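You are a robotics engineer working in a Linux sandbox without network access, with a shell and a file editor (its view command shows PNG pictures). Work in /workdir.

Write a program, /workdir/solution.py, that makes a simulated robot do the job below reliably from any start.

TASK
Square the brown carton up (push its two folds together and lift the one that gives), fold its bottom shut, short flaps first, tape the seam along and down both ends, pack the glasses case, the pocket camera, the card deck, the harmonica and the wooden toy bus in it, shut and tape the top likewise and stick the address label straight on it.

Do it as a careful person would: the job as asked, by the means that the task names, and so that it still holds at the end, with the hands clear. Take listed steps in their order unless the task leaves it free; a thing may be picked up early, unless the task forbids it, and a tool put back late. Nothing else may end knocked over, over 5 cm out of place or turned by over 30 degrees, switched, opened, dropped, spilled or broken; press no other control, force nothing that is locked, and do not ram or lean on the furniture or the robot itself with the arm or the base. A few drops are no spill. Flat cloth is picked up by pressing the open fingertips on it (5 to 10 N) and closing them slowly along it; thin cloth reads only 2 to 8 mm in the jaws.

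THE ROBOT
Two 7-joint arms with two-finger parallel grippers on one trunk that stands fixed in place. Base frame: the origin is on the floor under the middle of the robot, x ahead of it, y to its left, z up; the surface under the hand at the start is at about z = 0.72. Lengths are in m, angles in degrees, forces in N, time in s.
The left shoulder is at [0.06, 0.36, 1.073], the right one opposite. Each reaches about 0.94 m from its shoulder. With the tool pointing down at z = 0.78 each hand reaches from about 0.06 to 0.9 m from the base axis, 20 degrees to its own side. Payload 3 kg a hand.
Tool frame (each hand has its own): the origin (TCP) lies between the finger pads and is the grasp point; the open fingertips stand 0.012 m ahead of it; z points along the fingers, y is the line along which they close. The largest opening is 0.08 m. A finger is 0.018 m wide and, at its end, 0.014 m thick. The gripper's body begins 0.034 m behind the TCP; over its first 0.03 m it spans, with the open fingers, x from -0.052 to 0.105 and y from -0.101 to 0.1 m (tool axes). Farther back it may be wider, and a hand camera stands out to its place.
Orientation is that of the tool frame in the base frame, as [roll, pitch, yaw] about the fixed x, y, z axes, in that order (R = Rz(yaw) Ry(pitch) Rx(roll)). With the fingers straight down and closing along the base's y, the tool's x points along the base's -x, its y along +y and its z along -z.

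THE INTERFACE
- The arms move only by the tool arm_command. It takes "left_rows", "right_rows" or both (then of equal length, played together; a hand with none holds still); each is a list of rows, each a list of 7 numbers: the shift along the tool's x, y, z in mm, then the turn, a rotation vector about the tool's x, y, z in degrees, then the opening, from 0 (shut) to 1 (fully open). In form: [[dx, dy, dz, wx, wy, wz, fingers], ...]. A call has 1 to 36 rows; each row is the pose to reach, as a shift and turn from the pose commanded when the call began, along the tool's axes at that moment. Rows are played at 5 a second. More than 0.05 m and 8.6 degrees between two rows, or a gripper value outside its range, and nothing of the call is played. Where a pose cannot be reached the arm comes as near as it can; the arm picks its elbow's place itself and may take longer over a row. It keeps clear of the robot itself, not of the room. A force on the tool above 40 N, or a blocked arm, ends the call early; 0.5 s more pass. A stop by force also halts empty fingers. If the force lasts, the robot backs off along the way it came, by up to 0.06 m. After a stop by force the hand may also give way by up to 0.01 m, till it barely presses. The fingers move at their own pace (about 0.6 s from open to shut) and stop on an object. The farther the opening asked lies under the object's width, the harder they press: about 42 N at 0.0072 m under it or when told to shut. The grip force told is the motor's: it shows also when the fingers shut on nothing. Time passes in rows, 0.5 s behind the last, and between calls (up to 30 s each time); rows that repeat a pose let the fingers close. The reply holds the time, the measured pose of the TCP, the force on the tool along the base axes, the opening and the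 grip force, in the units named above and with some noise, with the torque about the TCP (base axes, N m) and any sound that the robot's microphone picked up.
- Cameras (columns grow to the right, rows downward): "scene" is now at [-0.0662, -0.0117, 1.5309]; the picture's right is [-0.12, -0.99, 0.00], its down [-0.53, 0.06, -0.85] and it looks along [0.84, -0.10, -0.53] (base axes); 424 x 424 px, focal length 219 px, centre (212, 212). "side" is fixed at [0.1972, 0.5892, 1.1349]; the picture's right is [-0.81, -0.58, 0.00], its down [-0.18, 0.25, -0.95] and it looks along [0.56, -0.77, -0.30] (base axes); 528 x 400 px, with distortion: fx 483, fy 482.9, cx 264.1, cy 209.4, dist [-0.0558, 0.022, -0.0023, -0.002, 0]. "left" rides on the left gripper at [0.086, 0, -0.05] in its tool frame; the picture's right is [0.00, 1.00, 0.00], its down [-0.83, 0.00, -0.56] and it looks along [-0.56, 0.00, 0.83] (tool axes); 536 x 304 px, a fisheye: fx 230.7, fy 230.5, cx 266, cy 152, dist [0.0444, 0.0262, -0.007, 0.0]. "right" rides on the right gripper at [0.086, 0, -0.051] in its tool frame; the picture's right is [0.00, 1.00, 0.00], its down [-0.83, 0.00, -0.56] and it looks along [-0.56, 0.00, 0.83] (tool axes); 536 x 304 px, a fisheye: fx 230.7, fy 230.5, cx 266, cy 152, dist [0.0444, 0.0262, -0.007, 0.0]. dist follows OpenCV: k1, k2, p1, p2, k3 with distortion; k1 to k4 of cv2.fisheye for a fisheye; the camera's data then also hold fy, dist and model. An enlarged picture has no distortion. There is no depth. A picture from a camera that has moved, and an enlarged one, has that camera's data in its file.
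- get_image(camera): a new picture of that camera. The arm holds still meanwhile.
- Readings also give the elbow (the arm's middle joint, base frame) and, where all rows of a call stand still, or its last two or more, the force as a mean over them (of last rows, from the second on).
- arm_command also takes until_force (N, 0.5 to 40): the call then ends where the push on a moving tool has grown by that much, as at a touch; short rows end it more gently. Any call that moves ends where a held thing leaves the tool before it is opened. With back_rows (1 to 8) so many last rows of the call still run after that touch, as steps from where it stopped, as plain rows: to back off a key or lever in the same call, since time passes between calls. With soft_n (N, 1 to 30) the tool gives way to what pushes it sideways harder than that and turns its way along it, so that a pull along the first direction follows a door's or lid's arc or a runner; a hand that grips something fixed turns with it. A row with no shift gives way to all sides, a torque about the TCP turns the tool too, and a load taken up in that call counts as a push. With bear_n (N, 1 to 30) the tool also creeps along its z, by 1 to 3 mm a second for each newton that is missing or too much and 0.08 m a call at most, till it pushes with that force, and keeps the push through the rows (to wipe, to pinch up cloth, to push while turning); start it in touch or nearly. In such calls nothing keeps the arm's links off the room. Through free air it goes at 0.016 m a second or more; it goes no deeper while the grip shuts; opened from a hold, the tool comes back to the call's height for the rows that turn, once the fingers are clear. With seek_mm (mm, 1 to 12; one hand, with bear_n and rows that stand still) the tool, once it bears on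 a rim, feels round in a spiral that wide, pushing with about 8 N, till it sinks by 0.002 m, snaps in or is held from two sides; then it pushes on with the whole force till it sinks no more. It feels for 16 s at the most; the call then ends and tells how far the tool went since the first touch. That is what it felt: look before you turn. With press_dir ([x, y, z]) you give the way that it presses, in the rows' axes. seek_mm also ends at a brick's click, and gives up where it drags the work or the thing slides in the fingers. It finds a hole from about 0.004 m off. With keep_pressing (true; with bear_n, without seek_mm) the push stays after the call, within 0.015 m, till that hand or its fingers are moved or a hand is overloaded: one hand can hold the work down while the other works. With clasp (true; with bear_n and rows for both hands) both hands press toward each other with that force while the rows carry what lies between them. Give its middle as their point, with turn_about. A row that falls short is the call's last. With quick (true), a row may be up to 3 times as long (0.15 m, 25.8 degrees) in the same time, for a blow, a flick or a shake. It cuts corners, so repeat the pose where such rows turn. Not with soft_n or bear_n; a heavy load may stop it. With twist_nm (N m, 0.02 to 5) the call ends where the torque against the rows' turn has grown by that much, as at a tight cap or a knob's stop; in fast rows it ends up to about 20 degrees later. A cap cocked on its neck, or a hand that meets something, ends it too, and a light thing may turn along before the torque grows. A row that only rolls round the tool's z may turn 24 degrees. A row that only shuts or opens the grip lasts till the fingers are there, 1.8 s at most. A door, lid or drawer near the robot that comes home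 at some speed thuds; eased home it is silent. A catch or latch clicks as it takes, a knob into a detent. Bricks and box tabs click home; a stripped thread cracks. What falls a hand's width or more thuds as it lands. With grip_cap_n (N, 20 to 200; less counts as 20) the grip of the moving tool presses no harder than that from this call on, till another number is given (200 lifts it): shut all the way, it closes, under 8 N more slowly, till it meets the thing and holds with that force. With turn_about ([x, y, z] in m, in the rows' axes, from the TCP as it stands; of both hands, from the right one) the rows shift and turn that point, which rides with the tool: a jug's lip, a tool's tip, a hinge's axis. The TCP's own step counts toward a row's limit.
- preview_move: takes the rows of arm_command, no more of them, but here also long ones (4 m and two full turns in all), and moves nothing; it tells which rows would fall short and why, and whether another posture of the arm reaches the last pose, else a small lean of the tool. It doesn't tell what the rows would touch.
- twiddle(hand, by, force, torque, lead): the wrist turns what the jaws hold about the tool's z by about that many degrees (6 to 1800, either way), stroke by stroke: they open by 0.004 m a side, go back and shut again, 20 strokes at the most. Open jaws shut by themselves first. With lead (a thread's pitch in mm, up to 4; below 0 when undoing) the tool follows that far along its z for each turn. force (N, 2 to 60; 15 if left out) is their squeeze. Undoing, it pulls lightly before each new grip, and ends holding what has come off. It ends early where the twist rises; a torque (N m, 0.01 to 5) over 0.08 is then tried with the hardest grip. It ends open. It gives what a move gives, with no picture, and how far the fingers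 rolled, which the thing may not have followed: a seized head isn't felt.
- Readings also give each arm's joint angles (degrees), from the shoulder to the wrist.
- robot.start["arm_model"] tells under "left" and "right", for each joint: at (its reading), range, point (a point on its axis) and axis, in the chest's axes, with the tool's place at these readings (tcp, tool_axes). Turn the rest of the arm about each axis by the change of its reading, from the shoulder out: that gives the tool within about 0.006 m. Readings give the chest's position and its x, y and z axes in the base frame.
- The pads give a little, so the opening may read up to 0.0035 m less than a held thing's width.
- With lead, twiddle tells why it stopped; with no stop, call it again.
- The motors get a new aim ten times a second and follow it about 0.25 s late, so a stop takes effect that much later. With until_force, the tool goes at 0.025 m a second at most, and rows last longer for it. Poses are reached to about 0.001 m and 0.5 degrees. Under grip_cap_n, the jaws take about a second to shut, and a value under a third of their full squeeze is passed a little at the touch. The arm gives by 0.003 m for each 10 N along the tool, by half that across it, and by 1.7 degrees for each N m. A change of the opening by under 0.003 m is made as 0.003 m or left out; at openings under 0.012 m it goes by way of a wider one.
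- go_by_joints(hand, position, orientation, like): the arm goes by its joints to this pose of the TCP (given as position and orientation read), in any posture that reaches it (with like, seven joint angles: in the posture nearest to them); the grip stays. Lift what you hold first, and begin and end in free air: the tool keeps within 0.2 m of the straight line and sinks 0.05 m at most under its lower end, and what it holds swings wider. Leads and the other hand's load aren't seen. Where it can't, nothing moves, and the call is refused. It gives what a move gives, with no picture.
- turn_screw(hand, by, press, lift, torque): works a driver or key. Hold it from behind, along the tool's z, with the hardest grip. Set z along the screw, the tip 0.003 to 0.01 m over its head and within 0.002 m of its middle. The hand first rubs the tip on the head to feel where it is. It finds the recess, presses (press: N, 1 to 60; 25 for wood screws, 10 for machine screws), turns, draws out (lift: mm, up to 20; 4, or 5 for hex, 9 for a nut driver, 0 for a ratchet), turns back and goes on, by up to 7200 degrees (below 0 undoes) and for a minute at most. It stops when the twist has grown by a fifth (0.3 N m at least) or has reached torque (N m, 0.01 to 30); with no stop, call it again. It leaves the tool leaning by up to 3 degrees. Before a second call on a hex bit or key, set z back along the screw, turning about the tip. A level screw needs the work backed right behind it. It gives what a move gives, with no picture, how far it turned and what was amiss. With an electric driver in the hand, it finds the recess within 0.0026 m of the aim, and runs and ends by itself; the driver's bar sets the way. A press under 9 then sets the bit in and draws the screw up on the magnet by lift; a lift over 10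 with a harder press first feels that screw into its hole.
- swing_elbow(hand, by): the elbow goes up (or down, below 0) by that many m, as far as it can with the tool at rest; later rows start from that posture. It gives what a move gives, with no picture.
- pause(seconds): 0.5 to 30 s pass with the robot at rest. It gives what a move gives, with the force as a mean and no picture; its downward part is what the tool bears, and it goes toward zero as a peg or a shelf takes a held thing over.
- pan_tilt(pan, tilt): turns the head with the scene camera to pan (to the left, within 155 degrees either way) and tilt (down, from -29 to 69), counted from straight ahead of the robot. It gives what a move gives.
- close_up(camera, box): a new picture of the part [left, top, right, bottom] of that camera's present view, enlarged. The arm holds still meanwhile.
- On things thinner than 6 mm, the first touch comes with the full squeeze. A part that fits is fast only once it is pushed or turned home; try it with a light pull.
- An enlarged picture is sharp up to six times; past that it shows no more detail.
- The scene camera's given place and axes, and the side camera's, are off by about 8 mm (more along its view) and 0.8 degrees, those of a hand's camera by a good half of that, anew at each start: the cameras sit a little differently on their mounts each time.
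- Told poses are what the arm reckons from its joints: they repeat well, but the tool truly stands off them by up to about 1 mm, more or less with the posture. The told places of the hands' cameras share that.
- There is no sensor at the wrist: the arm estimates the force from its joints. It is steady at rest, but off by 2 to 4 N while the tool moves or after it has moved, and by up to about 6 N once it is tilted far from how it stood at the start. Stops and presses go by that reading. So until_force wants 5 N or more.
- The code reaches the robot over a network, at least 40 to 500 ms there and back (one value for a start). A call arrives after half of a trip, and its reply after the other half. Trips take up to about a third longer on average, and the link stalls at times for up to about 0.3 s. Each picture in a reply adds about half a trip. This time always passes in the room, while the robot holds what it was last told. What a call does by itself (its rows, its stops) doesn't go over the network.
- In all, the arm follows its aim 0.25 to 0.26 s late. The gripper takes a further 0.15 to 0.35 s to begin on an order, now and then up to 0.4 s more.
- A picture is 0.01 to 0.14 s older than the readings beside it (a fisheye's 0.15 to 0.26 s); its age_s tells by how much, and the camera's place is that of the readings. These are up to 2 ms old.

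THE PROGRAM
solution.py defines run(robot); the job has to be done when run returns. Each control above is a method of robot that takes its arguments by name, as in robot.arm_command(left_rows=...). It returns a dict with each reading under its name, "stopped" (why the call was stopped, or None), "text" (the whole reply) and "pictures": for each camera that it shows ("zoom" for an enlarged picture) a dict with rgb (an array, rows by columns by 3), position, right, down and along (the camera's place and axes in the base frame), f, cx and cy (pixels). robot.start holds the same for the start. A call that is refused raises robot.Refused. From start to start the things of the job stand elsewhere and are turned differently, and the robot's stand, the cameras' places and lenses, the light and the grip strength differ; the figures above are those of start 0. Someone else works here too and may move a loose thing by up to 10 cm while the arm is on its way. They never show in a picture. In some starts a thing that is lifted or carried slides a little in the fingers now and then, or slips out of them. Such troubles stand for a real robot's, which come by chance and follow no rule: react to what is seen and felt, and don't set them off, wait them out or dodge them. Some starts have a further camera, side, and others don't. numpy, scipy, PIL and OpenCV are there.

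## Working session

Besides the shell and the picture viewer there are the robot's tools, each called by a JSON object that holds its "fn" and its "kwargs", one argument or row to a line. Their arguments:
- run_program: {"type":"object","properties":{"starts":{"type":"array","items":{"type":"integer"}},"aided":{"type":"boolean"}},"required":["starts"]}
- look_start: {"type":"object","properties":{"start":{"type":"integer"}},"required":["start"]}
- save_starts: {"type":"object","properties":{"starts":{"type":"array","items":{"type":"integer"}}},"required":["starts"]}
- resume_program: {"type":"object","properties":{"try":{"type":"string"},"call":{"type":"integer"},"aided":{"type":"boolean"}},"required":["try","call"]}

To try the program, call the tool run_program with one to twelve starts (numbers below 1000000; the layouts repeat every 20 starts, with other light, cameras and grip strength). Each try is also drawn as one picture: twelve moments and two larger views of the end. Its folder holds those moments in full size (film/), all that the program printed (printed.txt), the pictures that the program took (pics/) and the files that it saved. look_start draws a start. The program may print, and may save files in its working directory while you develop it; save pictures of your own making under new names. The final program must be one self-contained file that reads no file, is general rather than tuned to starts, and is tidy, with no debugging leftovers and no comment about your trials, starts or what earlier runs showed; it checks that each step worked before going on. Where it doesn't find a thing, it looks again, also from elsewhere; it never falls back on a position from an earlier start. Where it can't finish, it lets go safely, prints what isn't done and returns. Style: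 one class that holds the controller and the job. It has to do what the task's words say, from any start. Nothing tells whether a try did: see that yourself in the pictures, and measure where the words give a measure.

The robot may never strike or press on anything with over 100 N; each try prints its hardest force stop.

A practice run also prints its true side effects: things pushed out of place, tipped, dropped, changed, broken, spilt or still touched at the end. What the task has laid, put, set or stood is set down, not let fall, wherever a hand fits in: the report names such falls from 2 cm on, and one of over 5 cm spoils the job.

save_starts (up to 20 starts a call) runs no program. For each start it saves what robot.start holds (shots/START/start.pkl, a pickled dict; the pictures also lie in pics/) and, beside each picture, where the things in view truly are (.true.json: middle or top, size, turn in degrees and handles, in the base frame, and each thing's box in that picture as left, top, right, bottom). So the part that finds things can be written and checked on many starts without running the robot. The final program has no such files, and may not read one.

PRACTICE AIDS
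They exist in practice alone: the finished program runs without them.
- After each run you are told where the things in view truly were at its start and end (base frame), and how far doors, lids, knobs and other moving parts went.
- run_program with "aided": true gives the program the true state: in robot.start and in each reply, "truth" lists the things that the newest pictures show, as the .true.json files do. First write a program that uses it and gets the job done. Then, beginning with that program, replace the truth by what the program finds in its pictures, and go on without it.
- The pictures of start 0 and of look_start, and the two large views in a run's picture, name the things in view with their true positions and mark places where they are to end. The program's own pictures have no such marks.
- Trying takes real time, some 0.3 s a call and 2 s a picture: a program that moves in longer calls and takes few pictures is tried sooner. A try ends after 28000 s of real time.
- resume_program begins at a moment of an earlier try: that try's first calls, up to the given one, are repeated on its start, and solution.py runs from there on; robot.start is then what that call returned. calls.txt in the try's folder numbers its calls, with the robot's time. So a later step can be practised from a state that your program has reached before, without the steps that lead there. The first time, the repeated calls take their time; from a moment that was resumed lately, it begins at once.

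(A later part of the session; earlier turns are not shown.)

```bash
cd /workdir; cat w/base.py; cat w/ex.py
```

```text
import numpy as np, cv2, pickle
from scipy.spatial.transform import Rotation as Rot

def unit(v):
    v=np.asarray(v,float); return v/np.linalg.norm(v)
def frame(z,y=None,x=None):
    z=unit(z)
    if y is not None:
        y=np.asarray(y,float); y=unit(y-z*(y@z)); x=np.cross(y,z)
    else:
        x=np.asarray(x,float); x=unit(x-z*(x@z)); y=np.cross(z,x)
    return np.column_stack([x,y,z])
DOWN=frame([0,0,-1],[0,1,0])
class Base:
    def __init__(s,robot):
        s.r=robot; s.last=robot.start; s.P={}; s.R={}; s.g={}
        for h in('left','right'): s.sync(h); s.g[h]=min(1,s.last[h+'_finger_gap']/0.08)
    def sync(s,h):
        s.P[h]=np.array(s.last[h+'_position'],float); s.R[h]=Rot.from_euler('xyz',s.last[h+'_orientation'],degrees=True).as_matrix()
    def rows(s,h,poses):
        P0,R0=s.P[h],s.R[h]
        return [[*map(float,R0.T@(p-P0)*1000),*map(float,Rot.from_matrix(R0.T@R).as_rotvec(degrees=True)),float(g)] for p,R,g in poses]
    def line(s,h,p,R=None,g=None,step=0.04,ang=8,n=None):
        p=np.asarray(p,float); R=s.R[h] if R is None else R; g=s.g[h] if g is None else g
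        rv=Rot.from_matrix(s.R[h].T@R).as_rotvec()
        n=n or max(1,int(np.ceil(max(np.linalg.norm(p-s.P[h])/step,np.degrees(np.linalg.norm(rv))/ang))))
        return [(s.P[h]+(p-s.P[h])*k/n, s.R[h]@Rot.from_rotvec(rv*k/n).as_matrix(), g) for k in range(1,n+1)]
    def play(s,paths,**kw):
        n=max(len(p) for p in paths.values())
        paths={h:p+[p[-1]]*(n-len(p)) for h,p in paths.items()}
        for i in range(0,n,36):
            s.last=s.r.arm_command(**{h+'_rows':s.rows(h,p[i:i+36]) for h,p in paths.items()},**kw)
            for h,p in paths.items(): s.P[h],s.R[h],s.g[h]=p[i:i+36][-1]
            extra=[l for l in s.last['text'].split('\n') if not l.startswith(('t:','left_','right_','chest','head pan','left joints allow','right joints allow','stops so far'))]
            if extra: print('NOTE',' / '.join(extra)[:330])
            for h in paths:
                e=np.linalg.norm(s.P[h]-s.last[h+'_position'])
                if e>0.022 and not s.last['stopped']: print('OFF',h,np.round(s.P[h],3),s.last[h+'_position'])
            if s.last['stopped'] or any('short' in l for l in extra):
                for h in paths: s.sync(h)
                if not kw.get('until_force') and not getattr(s,'go_on',0): raise SystemExit('STOP '+' '.join(rd(s.last,h) for h in paths))
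                break
        return s.last
    def move(s,h,p,R=None,g=None,step=0.04,ang=8,**kw):
        return s.play({h:s.line(h,p,R,g,step,ang)},**kw)
def RX(a): return Rot.from_euler('x',a,degrees=True).as_matrix()
def RY(a): return Rot.from_euler('y',a,degrees=True).as_matrix()
def RZ(a): return Rot.from_euler('z',a,degrees=True).as_matrix()
def project(pic,p):
    d=np.asarray(p,float)-np.array(pic['position']); x,y,z=d@pic['right'],d@pic['down'],d@pic['along']
    fy=pic.get('fy',pic['f'])
    if pic.get('model')=='fisheye':
        r=np.hypot(x,y); t=np.arctan2(r,z); k=pic['dist']; td=t*(1+k[0]*t**2+k[1]*t**4+k[2]*t**6+k[3]*t**8); sc=td/np.maximum(r,1e-9)
        return np.stack([pic['cx']+pic['f']*x*sc,pic['cy']+fy*y*sc],-1)
    return np.stack([pic['cx']+pic['f']*x/z,pic['cy']+fy*y/z],-1)
def things(r):
    t=r.get('truth',[]); t=t['things'] if isinstance(t,dict) else t
    return {x['name']:x for x in t}
def zoom(robot,cam,p,size,pic=None):
    pic=pic or robot.get_image(camera=cam)['pictures'][cam]
    u,v=project(pic,p); h=size/2/np.linalg.norm(np.array(p)-pic['position'])*pic['f']
    H,W=pic['rgb'].shape[:2]
    box=[int(max(0,u-h)),int(max(0,v-h)),int(min(W,u+h)),int(min(H,v+h))]
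    try: return robot.close_up(camera=cam,box=box)
    except robot.Refused as e: print('zoom refused',e,box)
def rd(r,h):
    return '%s t=%.1f p=%s F=%s T=%s gap=%.4f q=%s'%(h[0],r['t'],r[h+'_position'],r[h+'_contact_force'],r[h+'_torque'],r[h+'_finger_gap'],[int(x) for x in r[h+'_joint angles']])
def ang(robot,cam='scene'):
    T=things(robot.get_image(camera=cam)); o=[]
    for n,t in sorted(T.items()):
        if 'now' in t and 'carton' in n: o.append('%s=%g'%(''.join(w[:2] for w in n.split()[2:]),t['now']))
    c=T.get('brown carton',{})
    return ' '.join(o)+' | %s yaw %s tilt %s'%(c.get('centre'),c.get('yaw'),c.get('tilt')),T
def F(r): return 'FL=%s FR=%s'%(r.get('left_mean force',r['left_contact_force']),r.get('right_mean force',r['right_contact_force']))
def gunframe(psi,al):
    s=RZ(psi)@np.array([1,0,0]); a=np.radians(al); z=np.array([0,0,1.])
    u=np.sin(a)*s-np.cos(a)*z; v=-np.cos(a)*s-np.sin(a)*z
    return np.column_stack([u,v,np.cross(u,v)])
def FR(r,h='right'): return 'F=%s T=%s'%(r.get(h+'_mean force',r[h+'_contact_force']),r[h+'_torque'])

ZB=0.729
def both(b,L,R,n=None,step=0.04,**k):
    n=max(n or 1,len(b.line('left',*L,step=step)),len(b.line('right',*R,step=step)))
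    return b.play({'left':b.line('left',*L,n=n),'right':b.line('right',*R,n=n)},**k)
def carton(robot):
    s,T=ang(robot); print(s)
    for cam in ('left','right'):
        if not all('brown carton '+n+' wall' in T for n in('left','right')): T.update(things(robot.get_image(camera=cam)))
    W=[T.get('brown carton '+n+' wall') for n in('left','right')]
    if all(W):
        a,c=[np.array(w['centre']) for w in W]; print('   centre',(a+c)/2,'axis',np.round(unit(a-c),3)); return (a+c)/2,unit(a-c),T
    print('walls not seen',list(T)); return None,None,T
def square(b,robot):
    x=0.668; T0=things(robot.get_image(camera='scene'))['brown carton']; M=RZ(T0['yaw']+90); O=np.array([*T0['centre'][:2],0]); print('start',T0)
    def poses(*a): return [(O+M@(p-[0.705,-0.11,0]),M@R,g) for p,R,g in poses0(*a)]
    def poses0(th,fl,fr,shift,lamL,lamR):
        t=np.radians(th)
        A=np.array([x,0.0-shift,ZB+0.0035]); C=A+[0,-0.22-0.16*np.cos(t),0.16*np.sin(t)]
        RL=RX(-lamL)@RZ(-90)@DOWN; RR=RX(-lamR)@RZ(90)@DOWN
        l=np.radians(lamL)
        pl=np.array([x,A[1]+0.009+0.004*np.sin(2*l),ZB+0.012*np.cos(l)+0.009*np.sin(l)+np.interp(th,[25,50],[0.002,0.006])])+np.array(fl)/1800
        r=0.003*np.sin(min(t,np.pi/2))
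        pr=C-RR@np.array([-0.009-r,0,0.0045])+np.array(fr)/[1800,1800,3000]
        return (pl,RL,0.0),(pr,RR,0.0)
    def force(th,P,T):
        t=np.radians(th); return np.array([0,P*np.cos(t)+T*np.sin(t),-P*np.sin(t)+T*np.cos(t)])
    L,R=poses(2,[0,12,0],[0,-12,0],0,0,0)
    both(b,(L[0]+[0,0,0.06],L[1],0.0),(R[0]+[0,0,0.06],R[1],0.0)); both(b,L,R,step=0.01)
    both(b,*poses(2,[0,-31,0],[0,31,0],0,0,0),n=10)
    S=np.array([(2,31,0,0,0,0),(5,28,0,0,0,0),(10,22,1,0,0,0),(17,18,2,0,0,3),(25,14,3,0.008,0,8),(35,11,3,0.025,0,16),(45,10,3,0.045,8,25),(55,10,3,0.065,16,33),(65,11,3,0.085,25,40),(75,12,3,0.095,32,44),(86,12,3,0.095,35,45)])
    PL=[];PR=[]
    for k in np.linspace(0,10,37)[1:]:
        th,P,T,shift,lamL,lamR=[np.interp(k,range(11),S[:,j]) for j in range(6)]
        fr=force(th,P,T); L,R=poses(th,[0,-fr[1]*np.interp(th,[25,35,86],[1,0.6,0.3]),0],fr,shift,lamL,lamR); PL.append(L); PR.append(R)
    r=b.play({'left':PL,'right':PR}); print(F(r),ang(robot)[0])
    PL=[];PR=[]
    for th in np.arange(89,135.1,2):
        L,R=poses(th,[0,0,0],force(th,np.interp(th,[86,100,120,135],[12,10,5,2]),3),0.095,35,45); back=np.interp(th,[87,95,135],[0,0.012,0.12])
        PL.append((L[0]+[0,back,back*1.5],L[1],0.0)); PR.append(R)
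    r=b.play({'left':PL,'right':PR}); print(F(r),ang(robot)[0])
    r=robot.pause(seconds=30); print(F(r))
    b.play({'right':[poses(th,[0,0,0],[0,0,0],0.095,35,45)[1] for th in np.arange(130,79,-5)]})
    b.move('right',b.P['right']+[0,-0.03,0.04])
def clasp(h,c,n,half,a,g,be=12):
    n=np.array(n,float)*(-1 if h=='left' else 1); ax=n*(-1 if h=='left' else 1)
    d=Rot.from_rotvec(ax*np.radians(a)).apply([0,0,-1.]); be=np.radians(be)
    return np.array(c)-n*(half+0.012*np.cos(be)+0.009*np.sin(be)),frame(np.cos(be)*n+np.sin(be)*d,x=np.sin(be)*n-np.cos(be)*d),g
def roll(b,robot,c,n,half,c2,top,g=0.4,a0=-90,n2=None):
    n2=n if n2 is None else n2
    C=lambda c,half,a,n=n:(clasp('left',c,n,half,a,g),clasp('right',c,n,half,a,g))
    up=np.array([0,0,1.])
    both(b,*C(c+up*0.08,half+0.04,a0)); both(b,*C(c,half+0.02,a0),step=0.02)
    r=both(b,*C(c,half-0.0065,a0),step=0.004); print('clasp',F(robot.pause(seconds=0.6)),ang(robot)[0])
    both(b,*C([c[0],c[1],top],half-0.0065,a0),step=0.02)
    P=[C(np.r_[(c+(c2-c)*k/15)[:2],top],half-0.0065,a0+6*k,unit(n+(n2-n)*k/15)) for k in range(1,16)]
    b.play({'left':[p[0] for p in P],'right':[p[1] for p in P]}); print('rolled',F(robot.pause(seconds=0.6))); carton(robot)
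    both(b,*C(c2+up*0.006,half-0.0065,a0+90,n2),step=0.02); both(b,*C(c2,half-0.0065,a0+90,n2),step=0.002); print('down',F(robot.pause(seconds=0.6)))
    both(b,*C(c2,half+0.02,a0+90,n2),step=0.006); both(b,*C(c2+up*0.15,half+0.06,a0+90,n2))
def dump(T):
    for k,t in T.items():
        if 'carton' in k and 'centre' in t: print(k[13:],t.get('centre'),t.get('pivot'),t.get('now'))
UP=np.array([0,0,1.])
def sfpose(h,c,ax,x,hh,lam=15,gam=15):
    o=ax*(1 if h=='left' else -1); far=np.cross(ax,UP); l=np.radians(lam); g=np.radians(gam)
    z=-o*np.sin(l)-UP*np.cos(l); ot=o*np.cos(l)-UP*np.sin(l)
    R=frame(z,x=-far*np.cos(g)+ot*np.sin(g))
    sy=-np.sign(R[:,1]@o)
    tip=c+o*(0.110-x)+UP*hh+far*0.005
    return tip-R@np.array([0,sy*0.047,0.012]),R,1.0
def shorts(b,robot,c,ax,hold=10):
    P=lambda x,hh:(sfpose('left',c,ax,x,hh),sfpose('right',c,ax,x,hh))
    both(b,*P(-0.04,0.12)); both(b,*P(-0.025,0.058))
    K=[(-0.012,0.056),(0.002,0.055),(0.017,0.05),(0.028,0.04),(0.034,0.028),(0.038,0.014),(0.038,0.002),(0.038,-0.008)]
    K=[P(*[np.interp(t,range(8),[k[j] for k in K]) for j in(0,1)]) for t in np.arange(0,7.1,0.5)]
    b.play({'left':[k[0] for k in K],'right':[k[1] for k in K]}); print(F(robot.pause(seconds=0.6)),ang(robot)[0])
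    both(b,*P(0.037,-0.025),step=0.004); both(b,*P(0.031,-0.035),step=0.003); print(F(robot.pause(seconds=hold)),ang(robot)[0])
    both(b,*P(0.03,0.11),step=0.03); print(ang(robot)[0])
def yaw(b,robot,c,psi0,c2,psi1,z=0.975,lift=0.06):
    def pin(psi,z,g,cc): return np.array([cc[0],cc[1],z])+RZ(psi)@[-0.0817,0,0],RZ(psi-90)@DOWN,g
    b.move('right',*pin(psi0,z+0.06,0.4,c)); b.move('right',*pin(psi0,z,0.4,c),step=0.02); r=b.play({'right':[pin(psi0,z,0.0,c)]*5},grip_cap_n=20)
    b.move('right',*pin(psi0,z+lift,0.0,c),step=0.015)
    b.play({'right':[pin(psi0+(psi1-psi0)*k/18,z+lift,0.0,c+(c2-c)*k/18) for k in range(1,19)]})
    b.move('right',*pin(psi1,z,0.0,c2),step=0.007); b.play({'right':[pin(psi1,z,0.3,c2)]*4}); b.move('right',*pin(psi1,z+0.05,0.3,c2))
def lean(az,lam,cam=1):
    o=RZ(az)@np.array([1.,0,0]); l=np.radians(lam)
    return frame(-o*np.sin(l)-UP*np.cos(l),x=-o*cam)
def touch(p,n,R,g=0.0,press=0.0):
    m=R.T@n; d=0.009*abs(m[0])+(0.014+0.04*g)*abs(m[1])
    return p+n*(d-press)-R[:,2]*0.012,R,g
def lfpose(h,c,ax,s,r,th,R,press=0.0,g=0.0):
    o=np.cross(UP,ax)*(1 if h=='left' else -1); t=np.radians(th); n=o*np.cos(t)+UP*np.sin(t)
    return touch(c+ax*s+o*(0.0817-r*np.sin(t))+UP*r*np.cos(t)+n*0.00175,n,R,g,press)
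def longs(b,robot,c,ax):
    a0=np.degrees(np.arctan2(ax[1],ax[0])); RL=lean(a0+135,45); RR=lean(a0-65,48,-1)
    P=lambda th,pr=0.0:(lfpose('left',c,ax,-0.055,0.06,th,RL,pr),lfpose('right',c,ax,-0.025,0.045,th,RR,pr))
    L,R=P(0,-0.02); both(b,(L[0]+UP*0.06,RL,0.0),(R[0]+UP*0.06,RR,0.0)); both(b,L,R)
    K=[P(th,np.interp(th,[0,30,80,90],[0,0.002,0.002,0.004])) for th in range(0,91,5)]
    b.play({'left':[k[0] for k in K],'right':[k[1] for k in K]}); print(F(robot.pause(seconds=0.6)),ang(robot)[0])
    b.play({'left':[lfpose('left',c,ax,-0.055-0.004*k,0.06+0.0043*k,90,RL,0.004,0.125*k) for k in range(1,6)]}); print(F(robot.pause(seconds=0.6)),ang(robot)[0])
    b.move('right',b.P['right']+[0,-0.03,0.05]); b.move('left',b.P['left']-UP*0.003); print(F(robot.pause(seconds=0.6)),ang(robot)[0])
TG=RY(-20)@DOWN; PG=np.array([0.68,-0.622,0.7565]); tcpG=PG-[0.870,-0.656,0.758]
def getgun(b,robot):
    b.move('right',[0.68,-0.4,1.02],RZ(45)@DOWN,0.7); b.move('right',PG+[-0.02,0,0.12],TG,0.7)
    b.move('right',PG+[0,0,0.012],step=0.02); b.move('right',PG,step=0.003)
    b.play({'right':[(PG,TG,0.0)]*6},grip_cap_n=200); print(rd(b.last,'right'))
    b.move('right',PG+[0,0,0.04],step=0.01); b.move('right',[0.66,-0.6,1.0])
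def gunpose(c,psi,s,z,al):
    G=gunframe(psi,al); return c+RZ(psi)@[s,0,0]+UP*z+G@tcpG,G@TG,0.0
def gunpath(b,c,psi,K,step=0.008):
    out=[]
    for a,e in zip(K,K[1:]):
        a,e=np.array(a),np.array(e); n=int(np.ceil(max(np.linalg.norm((e-a)[:2])/step,abs(e[2]-a[2])/3,1)))
        out+=[gunpose(c,psi,*(a+(e-a)*k/n)) for k in range(1,n+1)]
    return b.play({'right':out})
def snap(robot,cam,p=None,size=0.3):
    r=robot.get_image(camera=cam)
    if p is not None: zoom(robot,cam,p,size,r['pictures'][cam])
    return things(r)
def prev(b,robot,tag,**paths):
    n=max(len(p) for p in paths.values()); paths={h:p+[p[-1]]*(n-len(p)) for h,p in paths.items()}
    try: t=robot.preview_move(**{h+'_rows':b.rows(h,p) for h,p in paths.items()})['text']
    except robot.Refused as e: t='REFUSED '+str(e)
    print(tag,'|',' / '.join(l for l in t.split('\n') if not l.startswith(('t:','left_','right_','chest','head pan')))[:260])
def flip(b,robot,c,n,c2,n2,z0=0.84):
    half=0.0835; g=0.9; z1=ZB+0.9128-z0
    C=lambda c,z,half,a,n:[clasp(h,[c[0],c[1],z],n,half,a,g,12*np.cos(np.radians(a))) for h in('left','right')]
    both(b,*C(c,1.0,half+0.06,-90,n)); both(b,*C(c,0.93,half+0.04,-180,n)); both(b,*C(c,z0,half+0.02,-180,n),step=0.02)
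    both(b,*C(c,z0,half-0.0065,-180,n),step=0.004); print('clasp',F(robot.pause(seconds=0.6)),ang(robot)[0])
    both(b,*C(c,0.92,half-0.0065,-180,n),step=0.02)
    P=[C(c+(c2-c)*k/30,0.92,half-0.0065,-180+6*k,unit(n+(n2-n)*k/30)) for k in range(1,31)]
    b.play({'left':[p[0] for p in P],'right':[p[1] for p in P]}); print('rolled',F(robot.pause(seconds=0.6))); carton(robot)
    both(b,*C(c2,z1+0.008,half-0.0065,0,n2),step=0.02); both(b,*C(c2,z1-0.001,half-0.0065,0,n2),step=0.002); print('down',F(robot.pause(seconds=0.6)))
    print(rd(b.last,'left')); print(rd(b.last,'right'))
    both(b,*C(c2,z1,half+0.02,0,n2),step=0.006); both(b,*C(c2,1.0,half+0.06,0,n2))
def prebend(b,robot,c,ax,top=68):
    a0=np.degrees(np.arctan2(ax[1],ax[0]))
    def P(th,off=0.0):
        out=[]
        for az,s in((a0+90,-0.03),(a0-90,0.03)):
            o=RZ(az)@np.array([1.,0,0]); R=lean(az,55); t=np.radians(th)
            e=c+ax*s+o*(0.080+0.081*np.sin(t))+UP*0.081*np.cos(t)
            out.append((e+R@[0.009+off,0,0.005],R,0.0))
        return out
    L,R=P(0,0.015); both(b,(L[0]+UP*0.04,L[1],0.0),(R[0]+UP*0.04,R[1],0.0)); both(b,L,R)
    K=[P(th) for th in np.arange(0,top+1,top/12)]
    b.play({'left':[k[0] for k in K],'right':[k[1] for k in K]}); print(F(robot.pause(seconds=0.6)),ang(robot)[0])
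    K=[P(th,0.003) for th in np.arange(top,15,-10)]+[P(15,0.03)]
    b.play({'left':[k[0] for k in K],'right':[k[1] for k in K]})
def turn(b,robot,c,az0,c2,az1,rad,z,lift,lam=0,k=-90):
    def pin(az,z,g,cc): o=RZ(az)@np.array([1.,0,0]); return np.array([cc[0],cc[1],z])+o*rad,Rot.from_rotvec(np.cross(UP,o)*np.radians(lam)).as_matrix()@RZ(az+k)@DOWN,g
    b.move('right',*pin(az0,z+0.06,0.4,c)); b.move('right',*pin(az0,z,0.4,c),step=0.02); b.play({'right':[pin(az0,z,0.0,c)]*5},grip_cap_n=20)
    b.play({'right':[pin(az0,z+lift,0.0,c)]*2+[pin(az0+(az1-az0)*j/18,z+lift,0.0,c+(c2-c)*j/18) for j in range(1,19)]})
    b.move('right',*pin(az1,z,0.0,c2),step=0.007); b.play({'right':[pin(az1,z,0.3,c2)]*4}); b.move('right',*pin(az1,z+0.05,0.3,c2))
def grab(b,robot,h,p,R,g=1.0):
    p=np.array(p); b.move(h,[p[0],p[1],max(b.P[h][2],p[2]+0.1)],R,g); b.move(h,p+UP*0.025); b.move(h,p,step=0.01); f0=b.last
    b.play({h:[(p,R,0.0)]*7},grip_cap_n=20); f1=b.last
    b.move(h,p+UP*0.03,step=0.01); print('grab',FR(f0,h),FR(f1,h),FR(robot.pause(seconds=0.6),h),b.last[h+'_finger_gap'])
def bring(b,robot,p,R,S,RS):
    grab(b,robot,'left',p,R); b.move('left',[p[0],p[1],p[2]+0.06]); b.move('left',[S[0],S[1],p[2]+0.06],RS); b.move('left',[S[0],S[1],p[2]+0.008]); b.move('left',[S[0],S[1],p[2]+0.001],step=0.004)
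    b.play({'left':[(b.P['left'],RS,1.0)]*4}); b.move('left',b.P['left']+UP*0.06); b.move('left',[0.55,0.42,0.98],RZ(-90)@DOWN)
TI=RY(15)@DOWN
def inpose(c,ax,lam,h,g,ds=0.0):
    Y=RZ(np.degrees(np.arctan2(ax[1],ax[0]))-90); l=np.radians(lam)
    return c+ax*(-0.0785*np.sin(l)+ds)+UP*h,Y@RX(-lam)@TI,g
def put(b,robot,c,ax,lam,h,w,M=np.eye(3)):
    I=lambda *a:(lambda p,R,g:(p,M@R,g))(*inpose(c,ax,*a))
    b.move('right',[*b.P['right'][:2],0.985]); b.move('right',*I(0,0.25,0.0)); b.move('right',*I(0,0.17,0.0),step=0.03); r=b.move('right',*I(0,max(h,0.08),0.0),step=0.015); print('in',FR(r))
    r=b.move('right',*I(lam,h+0.012,0.0),step=0.012,ang=4); print('low',FR(r)); r=b.move('right',*I(lam,h,0.0),step=0.004); print('down',rd(r,'right'))
    g=min(1,(w+0.012)/0.08); b.play({'right':[I(lam,h,g)]*4}); b.move('right',*I(lam,h+0.03,g),step=0.015); b.move('right',*I(0,0.085,g)); see(robot)
def push(b,robot,c,ax,sg):
    I=lambda *a:inpose(c,ax,*a)
    b.play({'right':[I(0,0.085,0.0)]*3}); b.move('right',*I(11*sg,0.06,0.0)); r=b.move('right',*I(11*sg,0.031,0.0),step=0.008); print('pusher',FR(r))
    r=b.play({'right':[I(11*sg*(1-k/10),0.031,k/10,0.0002*k*sg) for k in range(1,11)]+[I(0,0.031,1.0,0.002*sg)]}); print('pushed',FR(r))
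    b.move('right',*I(0,0.085,0.8)); see(robot)
def see(robot,cam='right'):
    T=things(robot.get_image(camera=cam)); print('   ',' | '.join('%s %s y%g t%g'%(n.split()[-1],t['centre'],t['yaw'],t['tilt']) for n,t in T.items() if n in('brown carton','glasses case','pocket camera','card deck','harmonica','wooden toy bus') )); return T
def grab2(b,robot,h,name,z,Rf,g=1.0,over=None):
    for k in range(3):
        t=see(robot,h)[name]; p=np.array([*t['centre'][:2],z]); R=Rf(t['yaw']%180-90)
        b.move(h,[p[0],p[1],max(min(b.P[h][2],p[2]+0.12),p[2]+0.06)],R,g); b.move(h,p+UP*0.025); b.move(h,p,step=0.01); f0=b.last
        b.play({h:[(p,R,0.0)]*7},grip_cap_n=20); w=b.last[h+'_finger_gap']
        b.go_on=1; r=b.move(h,p+UP*0.05,step=0.0126); b.go_on=0; print('grab',name,FR(f0,h),w,r[h+'_finger_gap'],r['stopped'])
        if not r['stopped']: return p,R
        b.move(h,p+UP*0.15,R,g)
    raise SystemExit('no grasp')
def lowest(R,gap):
    P=[[sx*0.009,sy*(gap/2+k),0.012] for sx in(-1,1) for sy in(-1,1) for k in(0,0.014)]+[[sx*0.01,sy*(gap/2+0.024),-0.012] for sx in(-1,1) for sy in(-1,1)]+[[sx*0.02,sy*0.094,-0.034] for sx in(-1,1) for sy in(-1,1)]+[[-0.052,0,-0.045],[0.096,0,-0.05],[0.105,0,-0.068]]
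    return -(np.array(P)@R[2]).min()
def sfang(th,r=0.045):
    t=np.radians(th); return r*np.sin(t),r*np.cos(t)
def shorts2(b,robot,c,ax,K2,hold):
    P=lambda x,hh:(sfpose('left',c,ax,x,hh),sfpose('right',c,ax,x,hh))
    both(b,*P(-0.04,0.12)); both(b,*P(-0.025,0.058))
    K=[(-0.012,0.056),(0.002,0.055),(0.017,0.05),(0.028,0.04),(0.034,0.028),(0.038,0.014),(0.038,0.002),(0.038,-0.008)]
    K=[P(*[np.interp(t,range(8),[k[j] for k in K]) for j in(0,1)]) for t in np.arange(0,7.1,0.5)]
    b.play({'left':[k[0] for k in K],'right':[k[1] for k in K]}); print(F(robot.pause(seconds=0.6)),ang(robot)[0])
    for k in K2: both(b,*P(*k),step=0.004); print(k,F(robot.pause(seconds=0.6)),ang(robot)[0])
    for s in hold: print(F(robot.pause(seconds=s)))
    both(b,*P(0.03,0.11),step=0.03); print(ang(robot)[0]); robot.pause(seconds=10); print(ang(robot)[0])
def drag(b,robot,c,az0,c2,az1,th=30,r=0.058):
    def pin(az,g,cc,out=0.0):
        o=RZ(az)@np.array([1.,0,0]); t=np.radians(th); up=o*np.sin(t)+UP*np.cos(t)
        return cc+o*0.0817+up*(r+out),frame(-up,x=np.cross(o,UP)),g
    b.move('right',*pin(az0,0.5,c,0.10)); b.move('right',*pin(az0,0.5,c),step=0.02); b.play({'right':[pin(az0,0.0,c)]*6},grip_cap_n=20); print(rd(b.last,'right'))
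    for j in range(3):
        b.play({'right':[pin(az0+(az1-az0)*k/18,0.0,c+(c2-c)*k/18) for k in range(6*j+1,6*j+7)]}); print(rd(b.last,'right'))
    b.play({'right':[pin(az1,0.4,c2)]*4}); b.move('right',*pin(az1,0.4,c2,0.06))
def longs2(b,robot,c,ax,t0=-36):
    a0=np.degrees(np.arctan2(ax[1],ax[0])); RL=lean(a0+135,45); RR=lean(a0-65,48,-1)
    P=lambda th,pr=0.0:(lfpose('left',c,ax,-0.055,0.06,th,RL,pr),lfpose('right',c,ax,-0.025,0.045,th,RR,pr))
    L,R=P(t0,-0.035); both(b,(L[0]+UP*0.12,RL,0.0),(R[0]+UP*0.12,RR,0.0)); both(b,L,R); print(ang(robot)[0])
    K=[P(th,np.interp(th,[t0,0,30,80,90],[-0.01,0,0.002,0.002,0.004])) for th in range(t0,1,6)]
    b.play({'left':[k[0] for k in K],'right':[k[1] for k in K]}); print(F(robot.pause(seconds=0.6)),ang(robot)[0])
    for A in (range(5,21,5),range(25,46,5),range(50,91,5)):
        K=[P(th,np.interp(th,[0,30,80,90],[0,0.002,0.002,0.004])) for th in A]
        b.play({'left':[k[0] for k in K],'right':[k[1] for k in K]}); print(F(robot.pause(seconds=0.6)),ang(robot)[0])
    b.play({'left':[lfpose('left',c,ax,-0.055-0.004*k,0.06+0.0043*k,90,RL,0.004,0.125*k) for k in range(1,6)]}); print(F(robot.pause(seconds=0.6)),ang(robot)[0])
    b.move('right',b.P['right']+[0,-0.03,0.05]); b.move('left',b.P['left']-UP*0.003); print(F(robot.pause(seconds=0.6)),ang(robot)[0])
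def drag(b,robot,c,az0,c2,az1,t0=36,r=0.064):
    def pin(az,g,cc,th=0,up=0.0):
        o=RZ(az)@np.array([1.,0,0]); t=np.radians(th)
        return cc+o*(0.0817+r*np.sin(t))+UP*(r*np.cos(t)+up),frame(-UP,x=np.cross(o,UP)),g
    b.move('right',*pin(az0,0.7,c,t0,0.08)); b.move('right',*pin(az0,0.7,c,t0),step=0.02)
    b.play({'right':[pin(az0,0.35*(1-k/8),c,t0*(1-k/8)) for k in range(9)]+[pin(az0,0.0,c)]*4},grip_cap_n=20); print(rd(b.last,'right')); carton(robot)
    for j in range(3):
        b.play({'right':[pin(az0+(az1-az0)*k/18,0.0,c+(c2-c)*k/18) for k in range(6*j+1,6*j+7)]}); print(rd(b.last,'right'))
    carton(robot)
    b.play({'right':[pin(az1,0.2,c2)]*3+[pin(az1,0.2+0.06*k,c2,t0*k/6) for k in range(1,7)]}); b.move('right',*pin(az1,0.56,c2,t0,0.06))
def tape(b,robot,top):
    c,n,T=carton(robot); c[2]=top; psi=np.degrees(np.arctan2(n[1],n[0]))%180
    ax=RZ(psi-180)@np.array([1.,0,0]); lat=np.cross(UP,ax)
    getgun(b,robot)
    b.move('right',*gunpose(c+[0,-0.15,0],psi,-0.13,0.08,-25)); b.move('right',*gunpose(c,psi,-0.14,0.03,0))
    def go(*K,step=0.006):
        gunpath(b,c,psi,[go.k,*K],step); go.k=K[-1]; print(K[-1],FR(b.last),b.last['right_finger_gap'])
    go.k=(-0.14,0.03,0)
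    go((-0.133,-0.05,10),step=0.015); print(rd(b.last,'right'))
    go((-0.121,-0.05,10),step=0.003); go((-0.121,-0.005,10)); go((-0.119,0.004,10),(-0.114,0.009,5),(-0.105,0.0095,0)); go((-0.01,0.0095,-10))
    b.move('left',b.P['left']+UP*0.025); RL=lean(psi-180+95,50)
    b.move('left',*touch(c+lat*0.055+UP*0.02,UP,RL,0.9)); r=b.move('left',*touch(c+lat*0.055,UP,RL,0.9,0.005),step=0.005); print(FR(r,'left'))
    go((0.03,0.009,-15),(0.07,0.009,-20)); go((0.108,0.008,-35),(0.113,0.008,-55)); go((0.122,0.007,-62),(0.128,0,-66),(0.128,-0.008,-68),(0.119,-0.010,-68))
    go((0.119,-0.05,-68)); print(rd(b.last,'right'))
    go((0.135,-0.05,-68)); go((0.135,0.03,-55),(0.13,0.09,-35),step=0.02)
    b.move('right',*gunpose(c+[0,-0.15,0],psi,0.08,0.09,-35))
    b.move('left',b.P['left']+[0,0.03,0.05]); b.move('left',[0.55,0.25,1.05],DOWN)
    b.move('right',[0.66,-0.6,1.0],TG); snap(robot,'scene',c+[0,0,-0.03],0.3); carton(robot)
    b.move('right',PG+[0,0,0.03],step=0.02); r=b.move('right',PG+[0,0,0.001],step=0.004)
    b.play({'right':[(b.P['right'],TG,0.7)]*4}); b.move('right',PG+[-0.02,0,0.12]); b.move('right',[0.6,-0.4,1.05],DOWN)
def LR(p,az=0,k=90): return RZ(az)@RY(p-90)@RZ(k)@DOWN
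def lab(robot,cam='right'):
    t=things(robot.get_image(camera=cam)).get('address label'); return t and (t['centre'],t['yaw'],t['tilt'],t['foot_top_z'])
def labpose(H,az,a,gap,p=57,L=0.036,deep=0.017):
    R=LR(p,az); f=RZ(az)@np.array([1.,0,0]); t=np.radians(a); e=H-f*L*np.cos(t)+UP*L*np.sin(t); n=R[:,1]*np.sign(R[2,1])
    return e+R[:,2]*(deep-0.012)+n*gap/2,R,gap/0.08
```

```bash
cd /workdir
sed -n '/^def run/,$p' solution.py; cat runs/064_start1/printed.txt | tail -30; tail -30 runs/064_start1/calls.txt; sed -n '/^def run/,$p' runs/063_start1/solution.py
```

```text
def run(robot):
    b=Base(robot); b.g['right']=0; c=np.array([0.7035,-0.1745,0.8338]); az=-15.8; f=RZ(az)@np.array([1.,0,0]); lat=np.cross(UP,f)
    tip=c+f*0.057+lat*0.041
    def P(a,up=0.0):
        t=np.radians(a); H=tip-f*0.075*np.cos(t)+UP*(0.075*np.sin(t)+up+0.001)
        return labpose(H,az,57,0.0,L=0.038,deep=0.019)
    b.move('right',b.P['right']+UP*0.04); b.move('right',*P(65,0.04)); b.move('right',*P(65,0.01),step=0.01); print(lab(robot))
    for A in ((65,60,55,50),(45,40,35,30),(25,20,15,10),(6,3,0)):
        r=b.play({'right':[P(a) for a in A]}); print(A[-1],FR(r),lab(robot)); snap(robot,'right',tip-f*0.05,0.16)
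    H=tip-f*0.075+UP*0.001
    r=b.play({'right':[labpose(H,az,57,g,L=0.038,deep=0.019) for g in (0.013,0.013,0.013,0.02,0.02)]}); print('open',FR(r),lab(robot)); snap(robot,'right',tip-f*0.05,0.16)
    p=b.P['right']
    for d in (0.008,0.016,0.03,0.06):
        r=b.move('right',p-b.R['right'][:,2]*d,step=0.004); print(d,FR(r),lab(robot))
    snap(robot,'right',tip-f*0.05,0.2); print('want',tip-f*0.057)
([0.743, -0.144, 0.894], -106.0, 65, [0.843, 0.944])
50 F=[1.7, -0.3, 0.6] T=[-0.14, 0.09, -0.13] ([0.736, -0.142, 0.879], -106.0, 53, [0.834, 0.924])
30 F=[0.4, -0.4, 1.5] T=[-0.1, 0.07, 0.02] ([0.728, -0.139, 0.869], -106.0, 38, [0.834, 0.904])
10 F=[0.2, -0.2, 2.1] T=[-0.08, 0.16, 0.08] ([0.722, -0.138, 0.857], -106.0, 20, [0.834, 0.88])
0 F=[-0.4, 0.4, 0.7] T=[-0.22, 0.03, 0.07] ([0.722, -0.138, 0.85], -106.0, 1, [0.834, 0.867])
open F=[-2.0, -0.6, -0.5] T=[-0.25, -0.2, -0.05] ([0.729, -0.14, 0.85], -106.0, 17, [0.833, 0.867])
0.008 F=[0.6, -0.8, -0.6] T=[-0.02, 0.0, -0.15] ([0.723, -0.138, 0.853], -106.0, 20, [0.833, 0.873])
0.016 F=[1.6, 0.5, 0.1] T=[-0.08, 0.13, -0.26] ([0.718, -0.137, 0.856], -106.0, 24, [0.833, 0.879])
0.03 F=[0.5, 0.3, 0.3] T=[-0.2, 0.0, -0.17] ([0.708, -0.134, 0.862], -106.0, 30, [0.833, 0.891])
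0.06 F=[0.4, 0.1, -1.1] T=[-0.09, -0.05, -0.2] ([0.682, -0.127, 0.875], -106.0, 47, [0.833, 0.917])
want [ 0.71466349 -0.13504906  0.8338    ]
435 767.5 s arm_command
436 767.6 s get_image
437 767.8 s get_image
438 767.9 s close_up
439 769.4 s arm_command
440 769.5 s get_image
441 769.6 s get_image
442 769.8 s close_up
443 771.2 s arm_command
444 771.4 s get_image
445 771.5 s get_image
446 771.7 s close_up
447 772.9 s arm_command
448 773.0 s get_image
449 773.2 s get_image
450 773.4 s close_up
451 775.0 s arm_command
452 775.1 s get_image
453 775.3 s get_image
454 775.4 s close_up
455 776.7 s arm_command
456 776.8 s get_image
457 778.0 s arm_command
458 778.1 s get_image
459 779.6 s arm_command
460 779.7 s get_image
461 782.0 s arm_command
462 782.2 s get_image
463 782.4 s get_image
464 782.5 s close_up
def run(robot):
    b=Base(robot); H=np.array([0.804,-0.476,0.804])
    p,R,g=labpose(H,0,0,0.04)
    b.move('right',[0.70,-0.476,0.95],R,g); b.move('right',p+[-0.012,0,0.04]); b.move('right',p+[-0.012,0,-0.004],step=0.01); r=b.move('right',p+[0,0,-0.004],step=0.004); print(rd(r,'right'),lab(robot))
    for A in ((0,6,12,18,24,30),(36,42,48,54,57)):
        r=b.play({'right':[labpose(H,0,a,np.interp(a,[0,30,57],[0.04,0.025,0.013])) for a in A]}); print(FR(r),lab(robot)); snap(robot,'right',H,0.14)
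    r=b.play({'right':[labpose(H,0,57,g) for g in (0.009,0.005,0.002,0,0,0,0)]},grip_cap_n=20); print(rd(r,'right'),lab(robot)); snap(robot,'right',H,0.14)
    p=b.P['right']
    for d in ([0,0,0.015],[0,0,0.04],[-0.01,0,0.08],[-0.03,0,0.12]):
        r=b.move('right',p+d,step=0.005); print(rd(r,'right'),lab(robot)); snap(robot,'right',b.P['right']+[0.03,0,-0.03],0.18)
```

```bash
cd /workdir; cat w/kin.py; cat w/vis.py; cat w/show.py; cat w/wall.py; ls shots/1 shots/1/pics; cat shots/1/pics/*scene.true.json | head -150
```

```text
import numpy as np, pickle
from scipy.spatial.transform import Rotation as Rot
from base import *
ST=pickle.load(open('/workdir/shots/0/start.pkl','rb'))
CH=np.array([0,0,1.073])
def rodr(a,t):
    K=np.array([[0,-a[2],a[1]],[a[2],0,-a[0]],[-a[1],a[0],0]]); return np.eye(3)+np.sin(t)*K+(1-np.cos(t))*K@K
class Arm:
    def __init__(s,h,st=ST):
        m=st['arm_model'][h]; s.h=h
        s.q0=np.array(m['at']); s.rng=np.array(m['range']); s.pt=np.array(m['point'])+CH; s.ax=np.array([unit(a) for a in m['axis']])
        s.tcp=np.array(m['tcp'])+CH; s.R0=Rot.from_matrix(np.array(m['tool_axes']).T).as_matrix()
    def fk(s,q,full=False):
        R=np.eye(3); t=np.zeros(3); P=[];A=[]
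        for i in range(7):
            P.append(R@s.pt[i]+t); A.append(R@s.ax[i])
            Q=rodr(s.ax[i],np.radians(q[i]-s.q0[i]))
            t=t+R@(s.pt[i]-Q@s.pt[i]); R=R@Q
        p=R@s.tcp+t; Rt=R@s.R0
        return (p,Rt,np.array(P),np.array(A)) if full else (p,Rt)
    def ik(s,p,R,q,it=60,margin=3,centre=0.0):
        q=np.array(q,float); lo,hi=s.rng[:,0]+margin,s.rng[:,1]-margin
        for k in range(it):
            pp,RR,P,A=s.fk(q,True)
            e=np.r_[p-pp,0.3*Rot.from_matrix(R@RR.T).as_rotvec()]
            if np.linalg.norm(e)<2e-4 and (centre==0 or k>8): break
            J=np.vstack([np.cross(A,pp-P).T,0.3*A.T])
            w=np.ones(7)
            for _ in range(3):
                Jw=J*w; Ji=Jw.T@np.linalg.inv(Jw@Jw.T+1e-4*np.eye(6))
                dq=w*(Ji@e)
                if centre:
                    u=(q-(lo+hi)/2)/((hi-lo)/2); g=-centre*u**5
                    dq+=w*((np.eye(7)-Ji@Jw)@g)
                bad=((q<=lo+1e-6)&(dq<0))|((q>=hi-1e-6)&(dq>0))
                if not (bad&(w>0)).any(): break
                w[bad]=0
            dq=np.degrees(dq); dq*=min(1,15/max(1e-9,abs(dq).max()))
            q=np.clip(q+dq,lo,hi)
        pp,RR=s.fk(q)
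        return q,np.linalg.norm(p-pp),np.degrees(np.linalg.norm(Rot.from_matrix(R@RR.T).as_rotvec()))
    def solve(s,p,R,n=12,seed=0):
        rs=np.random.RandomState(seed); out=[]
        for k in range(n):
            q0=s.q0 if k==0 else s.rng[:,0]+rs.rand(7)*(s.rng[:,1]-s.rng[:,0])
            q,ep,er=s.ik(np.array(p,float),R,q0)
            if ep<1e-3 and er<0.5: out.append(q)
        return out
    def track(s,poses,q=None,centre=0.1):
        q=s.q0 if q is None else q; out=[]
        for p,R in poses:
            q,ep,er=s.ik(np.array(p,float),R,q,centre=centre,it=25); out.append((q,ep,er))
        return out
ARM={h:Arm(h) for h in('left','right')}
def RX(a): return Rot.from_euler('x',a,degrees=True).as_matrix()
def RY(a): return Rot.from_euler('y',a,degrees=True).as_matrix()
def RZ(a): return Rot.from_euler('z',a,degrees=True).as_matrix()
def interp(a,b,step=0.03,ang=6):
    rv=Rot.from_matrix(a[1].T@b[1]).as_rotvec(); p0,p1=np.array(a[0],float),np.array(b[0],float)
    n=max(1,int(np.ceil(max(np.linalg.norm(p1-p0)/step,np.degrees(np.linalg.norm(rv))/ang))))
    return [(p0+(p1-p0)*k/n,a[1]@Rot.from_rotvec(rv*k/n).as_matrix()) for k in range(1,n+1)]
def check(h,keys,q=None,verbose=True):
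    A=ARM[h]; q=A.q0 if q is None else q; cur=A.fk(q); worst=0
    for k in keys:
        o=A.track(interp(cur,k),q); q=o[-1][0]; cur=k
        ep=max(x[1] for x in o); er=max(x[2] for x in o); worst=max(worst,ep)
        if verbose:
            P=A.fk(q,True)[2]
            print(h,np.round(k[0],3),'q',np.round(q).astype(int),'err %.0fmm %.0fdeg'%(ep*1e3,er),'elbow',np.round(P[3],2),'wrist',np.round(P[5],2),'d=%.3f'%np.linalg.norm(P[5]-P[0]))
    return q,worst
import json, numpy as np, cv2
from PIL import Image
from base import *
def load(f):
    f=f[:-4] if f.endswith('.png') else f
    d=json.load(open(f+'.json')); d={k:(np.array(v) if isinstance(v,list) else v) for k,v in d.items()}
    d['rgb']=np.array(Image.open(f+'.png').convert('RGB')); return d
def ray(pic,u,v):
    x=(u-pic['cx'])/pic['f']; y=(v-pic['cy'])/pic.get('fy',pic['f'])
    if pic.get('model')=='fisheye':
        td=np.hypot(x,y); t=td; k=pic['dist']
        for _ in range(20): t=td/(1+k[0]*t**2+k[1]*t**4+k[2]*t**6+k[3]*t**8)
        s=np.tan(t)/max(td,1e-9); x*=s;y*=s
    return unit(x*pic['right']+y*pic['down']+pic['along'])
def onz(pic,u,v,z):
    r=ray(pic,u,v); return pic['position']+r*(z-pic['position'][2])/r[2]
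def tri(obs):
    A=np.zeros((3,3));b=np.zeros(3)
    for pic,u,v in obs:
        r=ray(pic,u,v); M=np.eye(3)-np.outer(r,r); A+=M; b+=M@pic['position']
    p=np.linalg.solve(A,b); return p,[np.round(project(pic,p)-(u,v),1) for pic,u,v in obs]
def ortho(pic,x0,x1,y0,y1,z,res=0.0005,grid=0.01,g=1):
    xs=np.arange(x1,x0,-res); ys=np.arange(y1,y0,-res)
    X,Y=np.meshgrid(xs,ys,indexing='ij'); P=np.stack([X,Y,np.full_like(X,z)],-1)
    uv=project(pic,P).astype(np.float32)
    im=cv2.remap(pic['rgb'],uv[...,0]-0.5,uv[...,1]-0.5,cv2.INTER_LINEAR)
    im=(255*(im/255.)**g).astype(np.uint8)
    if grid:
        for x in np.arange(np.ceil(x0/grid),x1/grid)*grid:
            r=int(round((x1-x)/res)); cv2.putText(im,'%.2f'%x,(0,r+3),0,0.33,(255,255,0),1)
            for y in np.arange(np.ceil(y0/grid),y1/grid)*grid:
                c=int(round((y1-y)/res)); cv2.circle(im,(c,r),1,(0,255,255),-1)
        for y in np.arange(np.ceil(y0/grid/2),y1/grid/2)*grid*2:
            c=int(round((y1-y)/res)); cv2.putText(im,'%.2f'%y,(c-14,10),0,0.33,(255,255,0),1)
    return im
import sys,glob,os; sys.path.insert(0,'/workdir/w')
from mont import *
import argparse
ap=argparse.ArgumentParser(); ap.add_argument('files',nargs='+'); ap.add_argument('-c',type=int,default=3); ap.add_argument('-s',type=float,default=1); ap.add_argument('-g',type=float,default=1); ap.add_argument('-r',action='store_true'); ap.add_argument('-o',default='/workdir/w/v.png'); ap.add_argument('-w',type=int,default=0)
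a=ap.parse_args()
ims=[]
for f in a.files:
    i=np.array(Image.open(f).convert('RGB'))
    if a.g!=1: i=(255*(i/255.)**a.g).astype(np.uint8)
    if a.r: i=np.ascontiguousarray(i[::-1,::-1])
    s=a.w/i.shape[1] if a.w else a.s
    if s!=1: i=cv2.resize(i,None,fx=s,fy=s,interpolation=cv2.INTER_AREA if s<1 else cv2.INTER_CUBIC)
    ims.append(i)
M=mont(ims,min(a.c,len(ims)),[os.path.basename(f)[:-4] for f in a.files]); Image.fromarray(M).save(a.o); print(M.shape)
import sys,json,cv2,numpy as np
exec(open('/workdir/w/base.py').read())
def wallview(f,c,psi,sg,top=0.8338):
    pic=json.load(open(f[:-4]+'.json')); im=cv2.imread(f)
    ax=RZ(psi-180)@np.array([1.,0,0])*sg; lat=np.cross([0,0,1],ax)
    y,z=np.meshgrid(np.arange(-.09,.09,.0005),np.arange(0.01,-.115,-.0005))
    P=np.r_[c,top]+ax*0.1135+y[...,None]*lat+z[...,None]*[0,0,1]
    uv=project(pic,P.reshape(-1,3)).reshape(*y.shape,2).astype(np.float32)
    o=cv2.remap(im,uv[...,0],uv[...,1],cv2.INTER_LINEAR); o=(np.clip(o/np.median(o[40:200,60:300])*0.45,0,1)**0.8*255).astype(np.uint8)
    for k in range(11): cv2.line(o,(0,20+20*k),(14 if k%5 else 30,20+20*k),(0,0,255),1)
    return o
if __name__=='__main__':
    a=sys.argv[1:]; cv2.imwrite('/workdir/w/v.png',np.hstack([wallview(f,[0.7035,-0.1745],164.2,int(s)) for f,s in zip(a[::2],a[1::2])]))
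shots/1:
pics
start.pkl

shots/1/pics:
000_left.json
000_left.png
000_left.true.json
000_right.json
000_right.png
000_right.true.json
000_scene.json
000_scene.png
000_scene.true.json
000_side.json
000_side.png
000_side.true.json
{"time_s": 0.0, "things": [{"name": "brown carton", "centre": [0.705, -0.11, 0.731], "size": [0.22, 0.101, 0.004], "yaw": -90.0, "tilt": 0, "foot_top_z": [0.729, 0.732]}, {"name": "glasses case", "centre": [0.87, 0.12, 0.746], "size": [0.145, 0.054, 0.034], "yaw": -90.0, "tilt": 0, "foot_top_z": [0.729, 0.763], "box": [167, 221, 188, 229]}, {"name": "brown carton inside", "top": [0.66, -0.11, 0.812], "size": [0.208, 0.148], "yaw": -90.0}, {"name": "pocket camera", "centre": [0.77, 0.195, 0.743], "size": [0.094, 0.055, 0.028], "yaw": -90.0, "tilt": 0, "foot_top_z": [0.729, 0.757], "box": [158, 232, 174, 241]}, {"name": "card deck", "centre": [0.77, 0.074, 0.738], "size": [0.088, 0.057, 0.019], "yaw": -90.0, "tilt": 0, "foot_top_z": [0.729, 0.748], "box": [177, 231, 191, 240]}, {"name": "harmonica", "centre": [0.66, 0.12, 0.739], "size": [0.1, 0.027, 0.02], "yaw": -90.0, "tilt": 0, "foot_top_z": [0.729, 0.749], "box": [168, 245, 185, 251]}, {"name": "wooden toy bus", "centre": [0.695, -0.465, 0.746], "size": [0.09, 0.039, 0.034], "yaw": -90.0, "tilt": 0, "foot_top_z": [0.729, 0.763], "box": [259, 232, 274, 240]}, {"name": "address label", "centre": [0.825, -0.475, 0.804], "size": [0.076, 0.114, 0.0], "yaw": -90.0, "tilt": 0, "foot_top_z": [0.803, 0.805]}, {"name": "brown carton back bottom flap", "centre": [0.614, -0.27, 0.74], "handles": [[0.581, -0.306, 0.74]], "moves": "turns", "axis": [0.0, -1.0, 0.0], "pivot": [0.654, -0.27, 0.74], "now": 0.0, "shut_open": [90.0, 0.0], "box": [222, 242, 260, 255]}, {"name": "brown carton front bottom flap", "centre":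 [0.614, -0.11, 0.731], "handles": [[0.581, -0.075, 0.731]], "moves": "turns", "axis": [0.0, 1.0, 0.0], "pivot": [0.654, -0.11, 0.731], "now": 0.0, "shut_open": [90.0, 0.0], "box": [198, 246, 233, 259]}, {"name": "brown carton left bottom flap", "centre": [0.618, -0.08, 0.737], "handles": [[0.585, -0.106, 0.738]], "moves": "turns", "axis": [0.0, -1.0, 0.03], "pivot": [0.658, -0.08, 0.737], "now": 0.0, "shut_open": [90.0, 0.0], "box": [197, 244, 224, 258]}, {"name": "brown carton back wall", "centre": [0.705, -0.27, 0.74], "moves": "turns", "axis": [-1.0, 0.0, 0.0], "pivot": [0.705, -0.38, 0.738], "now": 178.0, "shut_open": [90.0, 0.0], "box": [220, 231, 256, 245]}, {"name": "brown carton left wall", "centre": [0.705, -0.08, 0.737], "moves": "turns", "axis": [-1.0, 0.0, 0.0], "pivot": [0.705, -0.16, 0.738], "now": 2.0, "shut_open": [90.0, 0.0], "box": [196, 234, 222, 248]}, {"name": "green work board", "centre": [0.735, -0.21, 0.724], "size": [0.94, 0.38, 0.009], "yaw": -90.0, "tilt": 0, "foot_top_z": [0.72, 0.729], "box": [151, 215, 309, 268]}, {"name": "brown carton back top flap", "centre": [0.796, -0.27, 0.74], "handles": [[0.828, -0.27, 0.74]], "moves": "turns", "axis": [0.0, 1.0, 0.0], "pivot": [0.756, -0.27, 0.74], "now": 0.0, "shut_open": [90.0, 0.0], "box": [218, 223, 250, 233]}, {"name": "brown carton left top flap", "centre": [0.792, -0.08, 0.737], "handles": [[0.825, -0.08, 0.737]], "moves": "turns", "axis": [0.0, 1.0, -0.03], "pivot": [0.752, -0.08, 0.737], "now": 0.0, "shut_open": [90.0, 0.0], "box": [196, 226, 219, 236]}]}
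```

```bash
cd /workdir; ls runs/064_start1/pics | tail -12; python w/show.py $(ls runs/064_start1/pics/*zoom*.png | tail -4) -c 2 -w 520
```

```text
521_right.json
521_right.png
523_right.json
523_right.png
525_right.json
525_right.png
527_right.json
527_right.png
528_right.json
528_right.png
529_zoom.json
529_zoom.png
(1040, 1040, 3)
```

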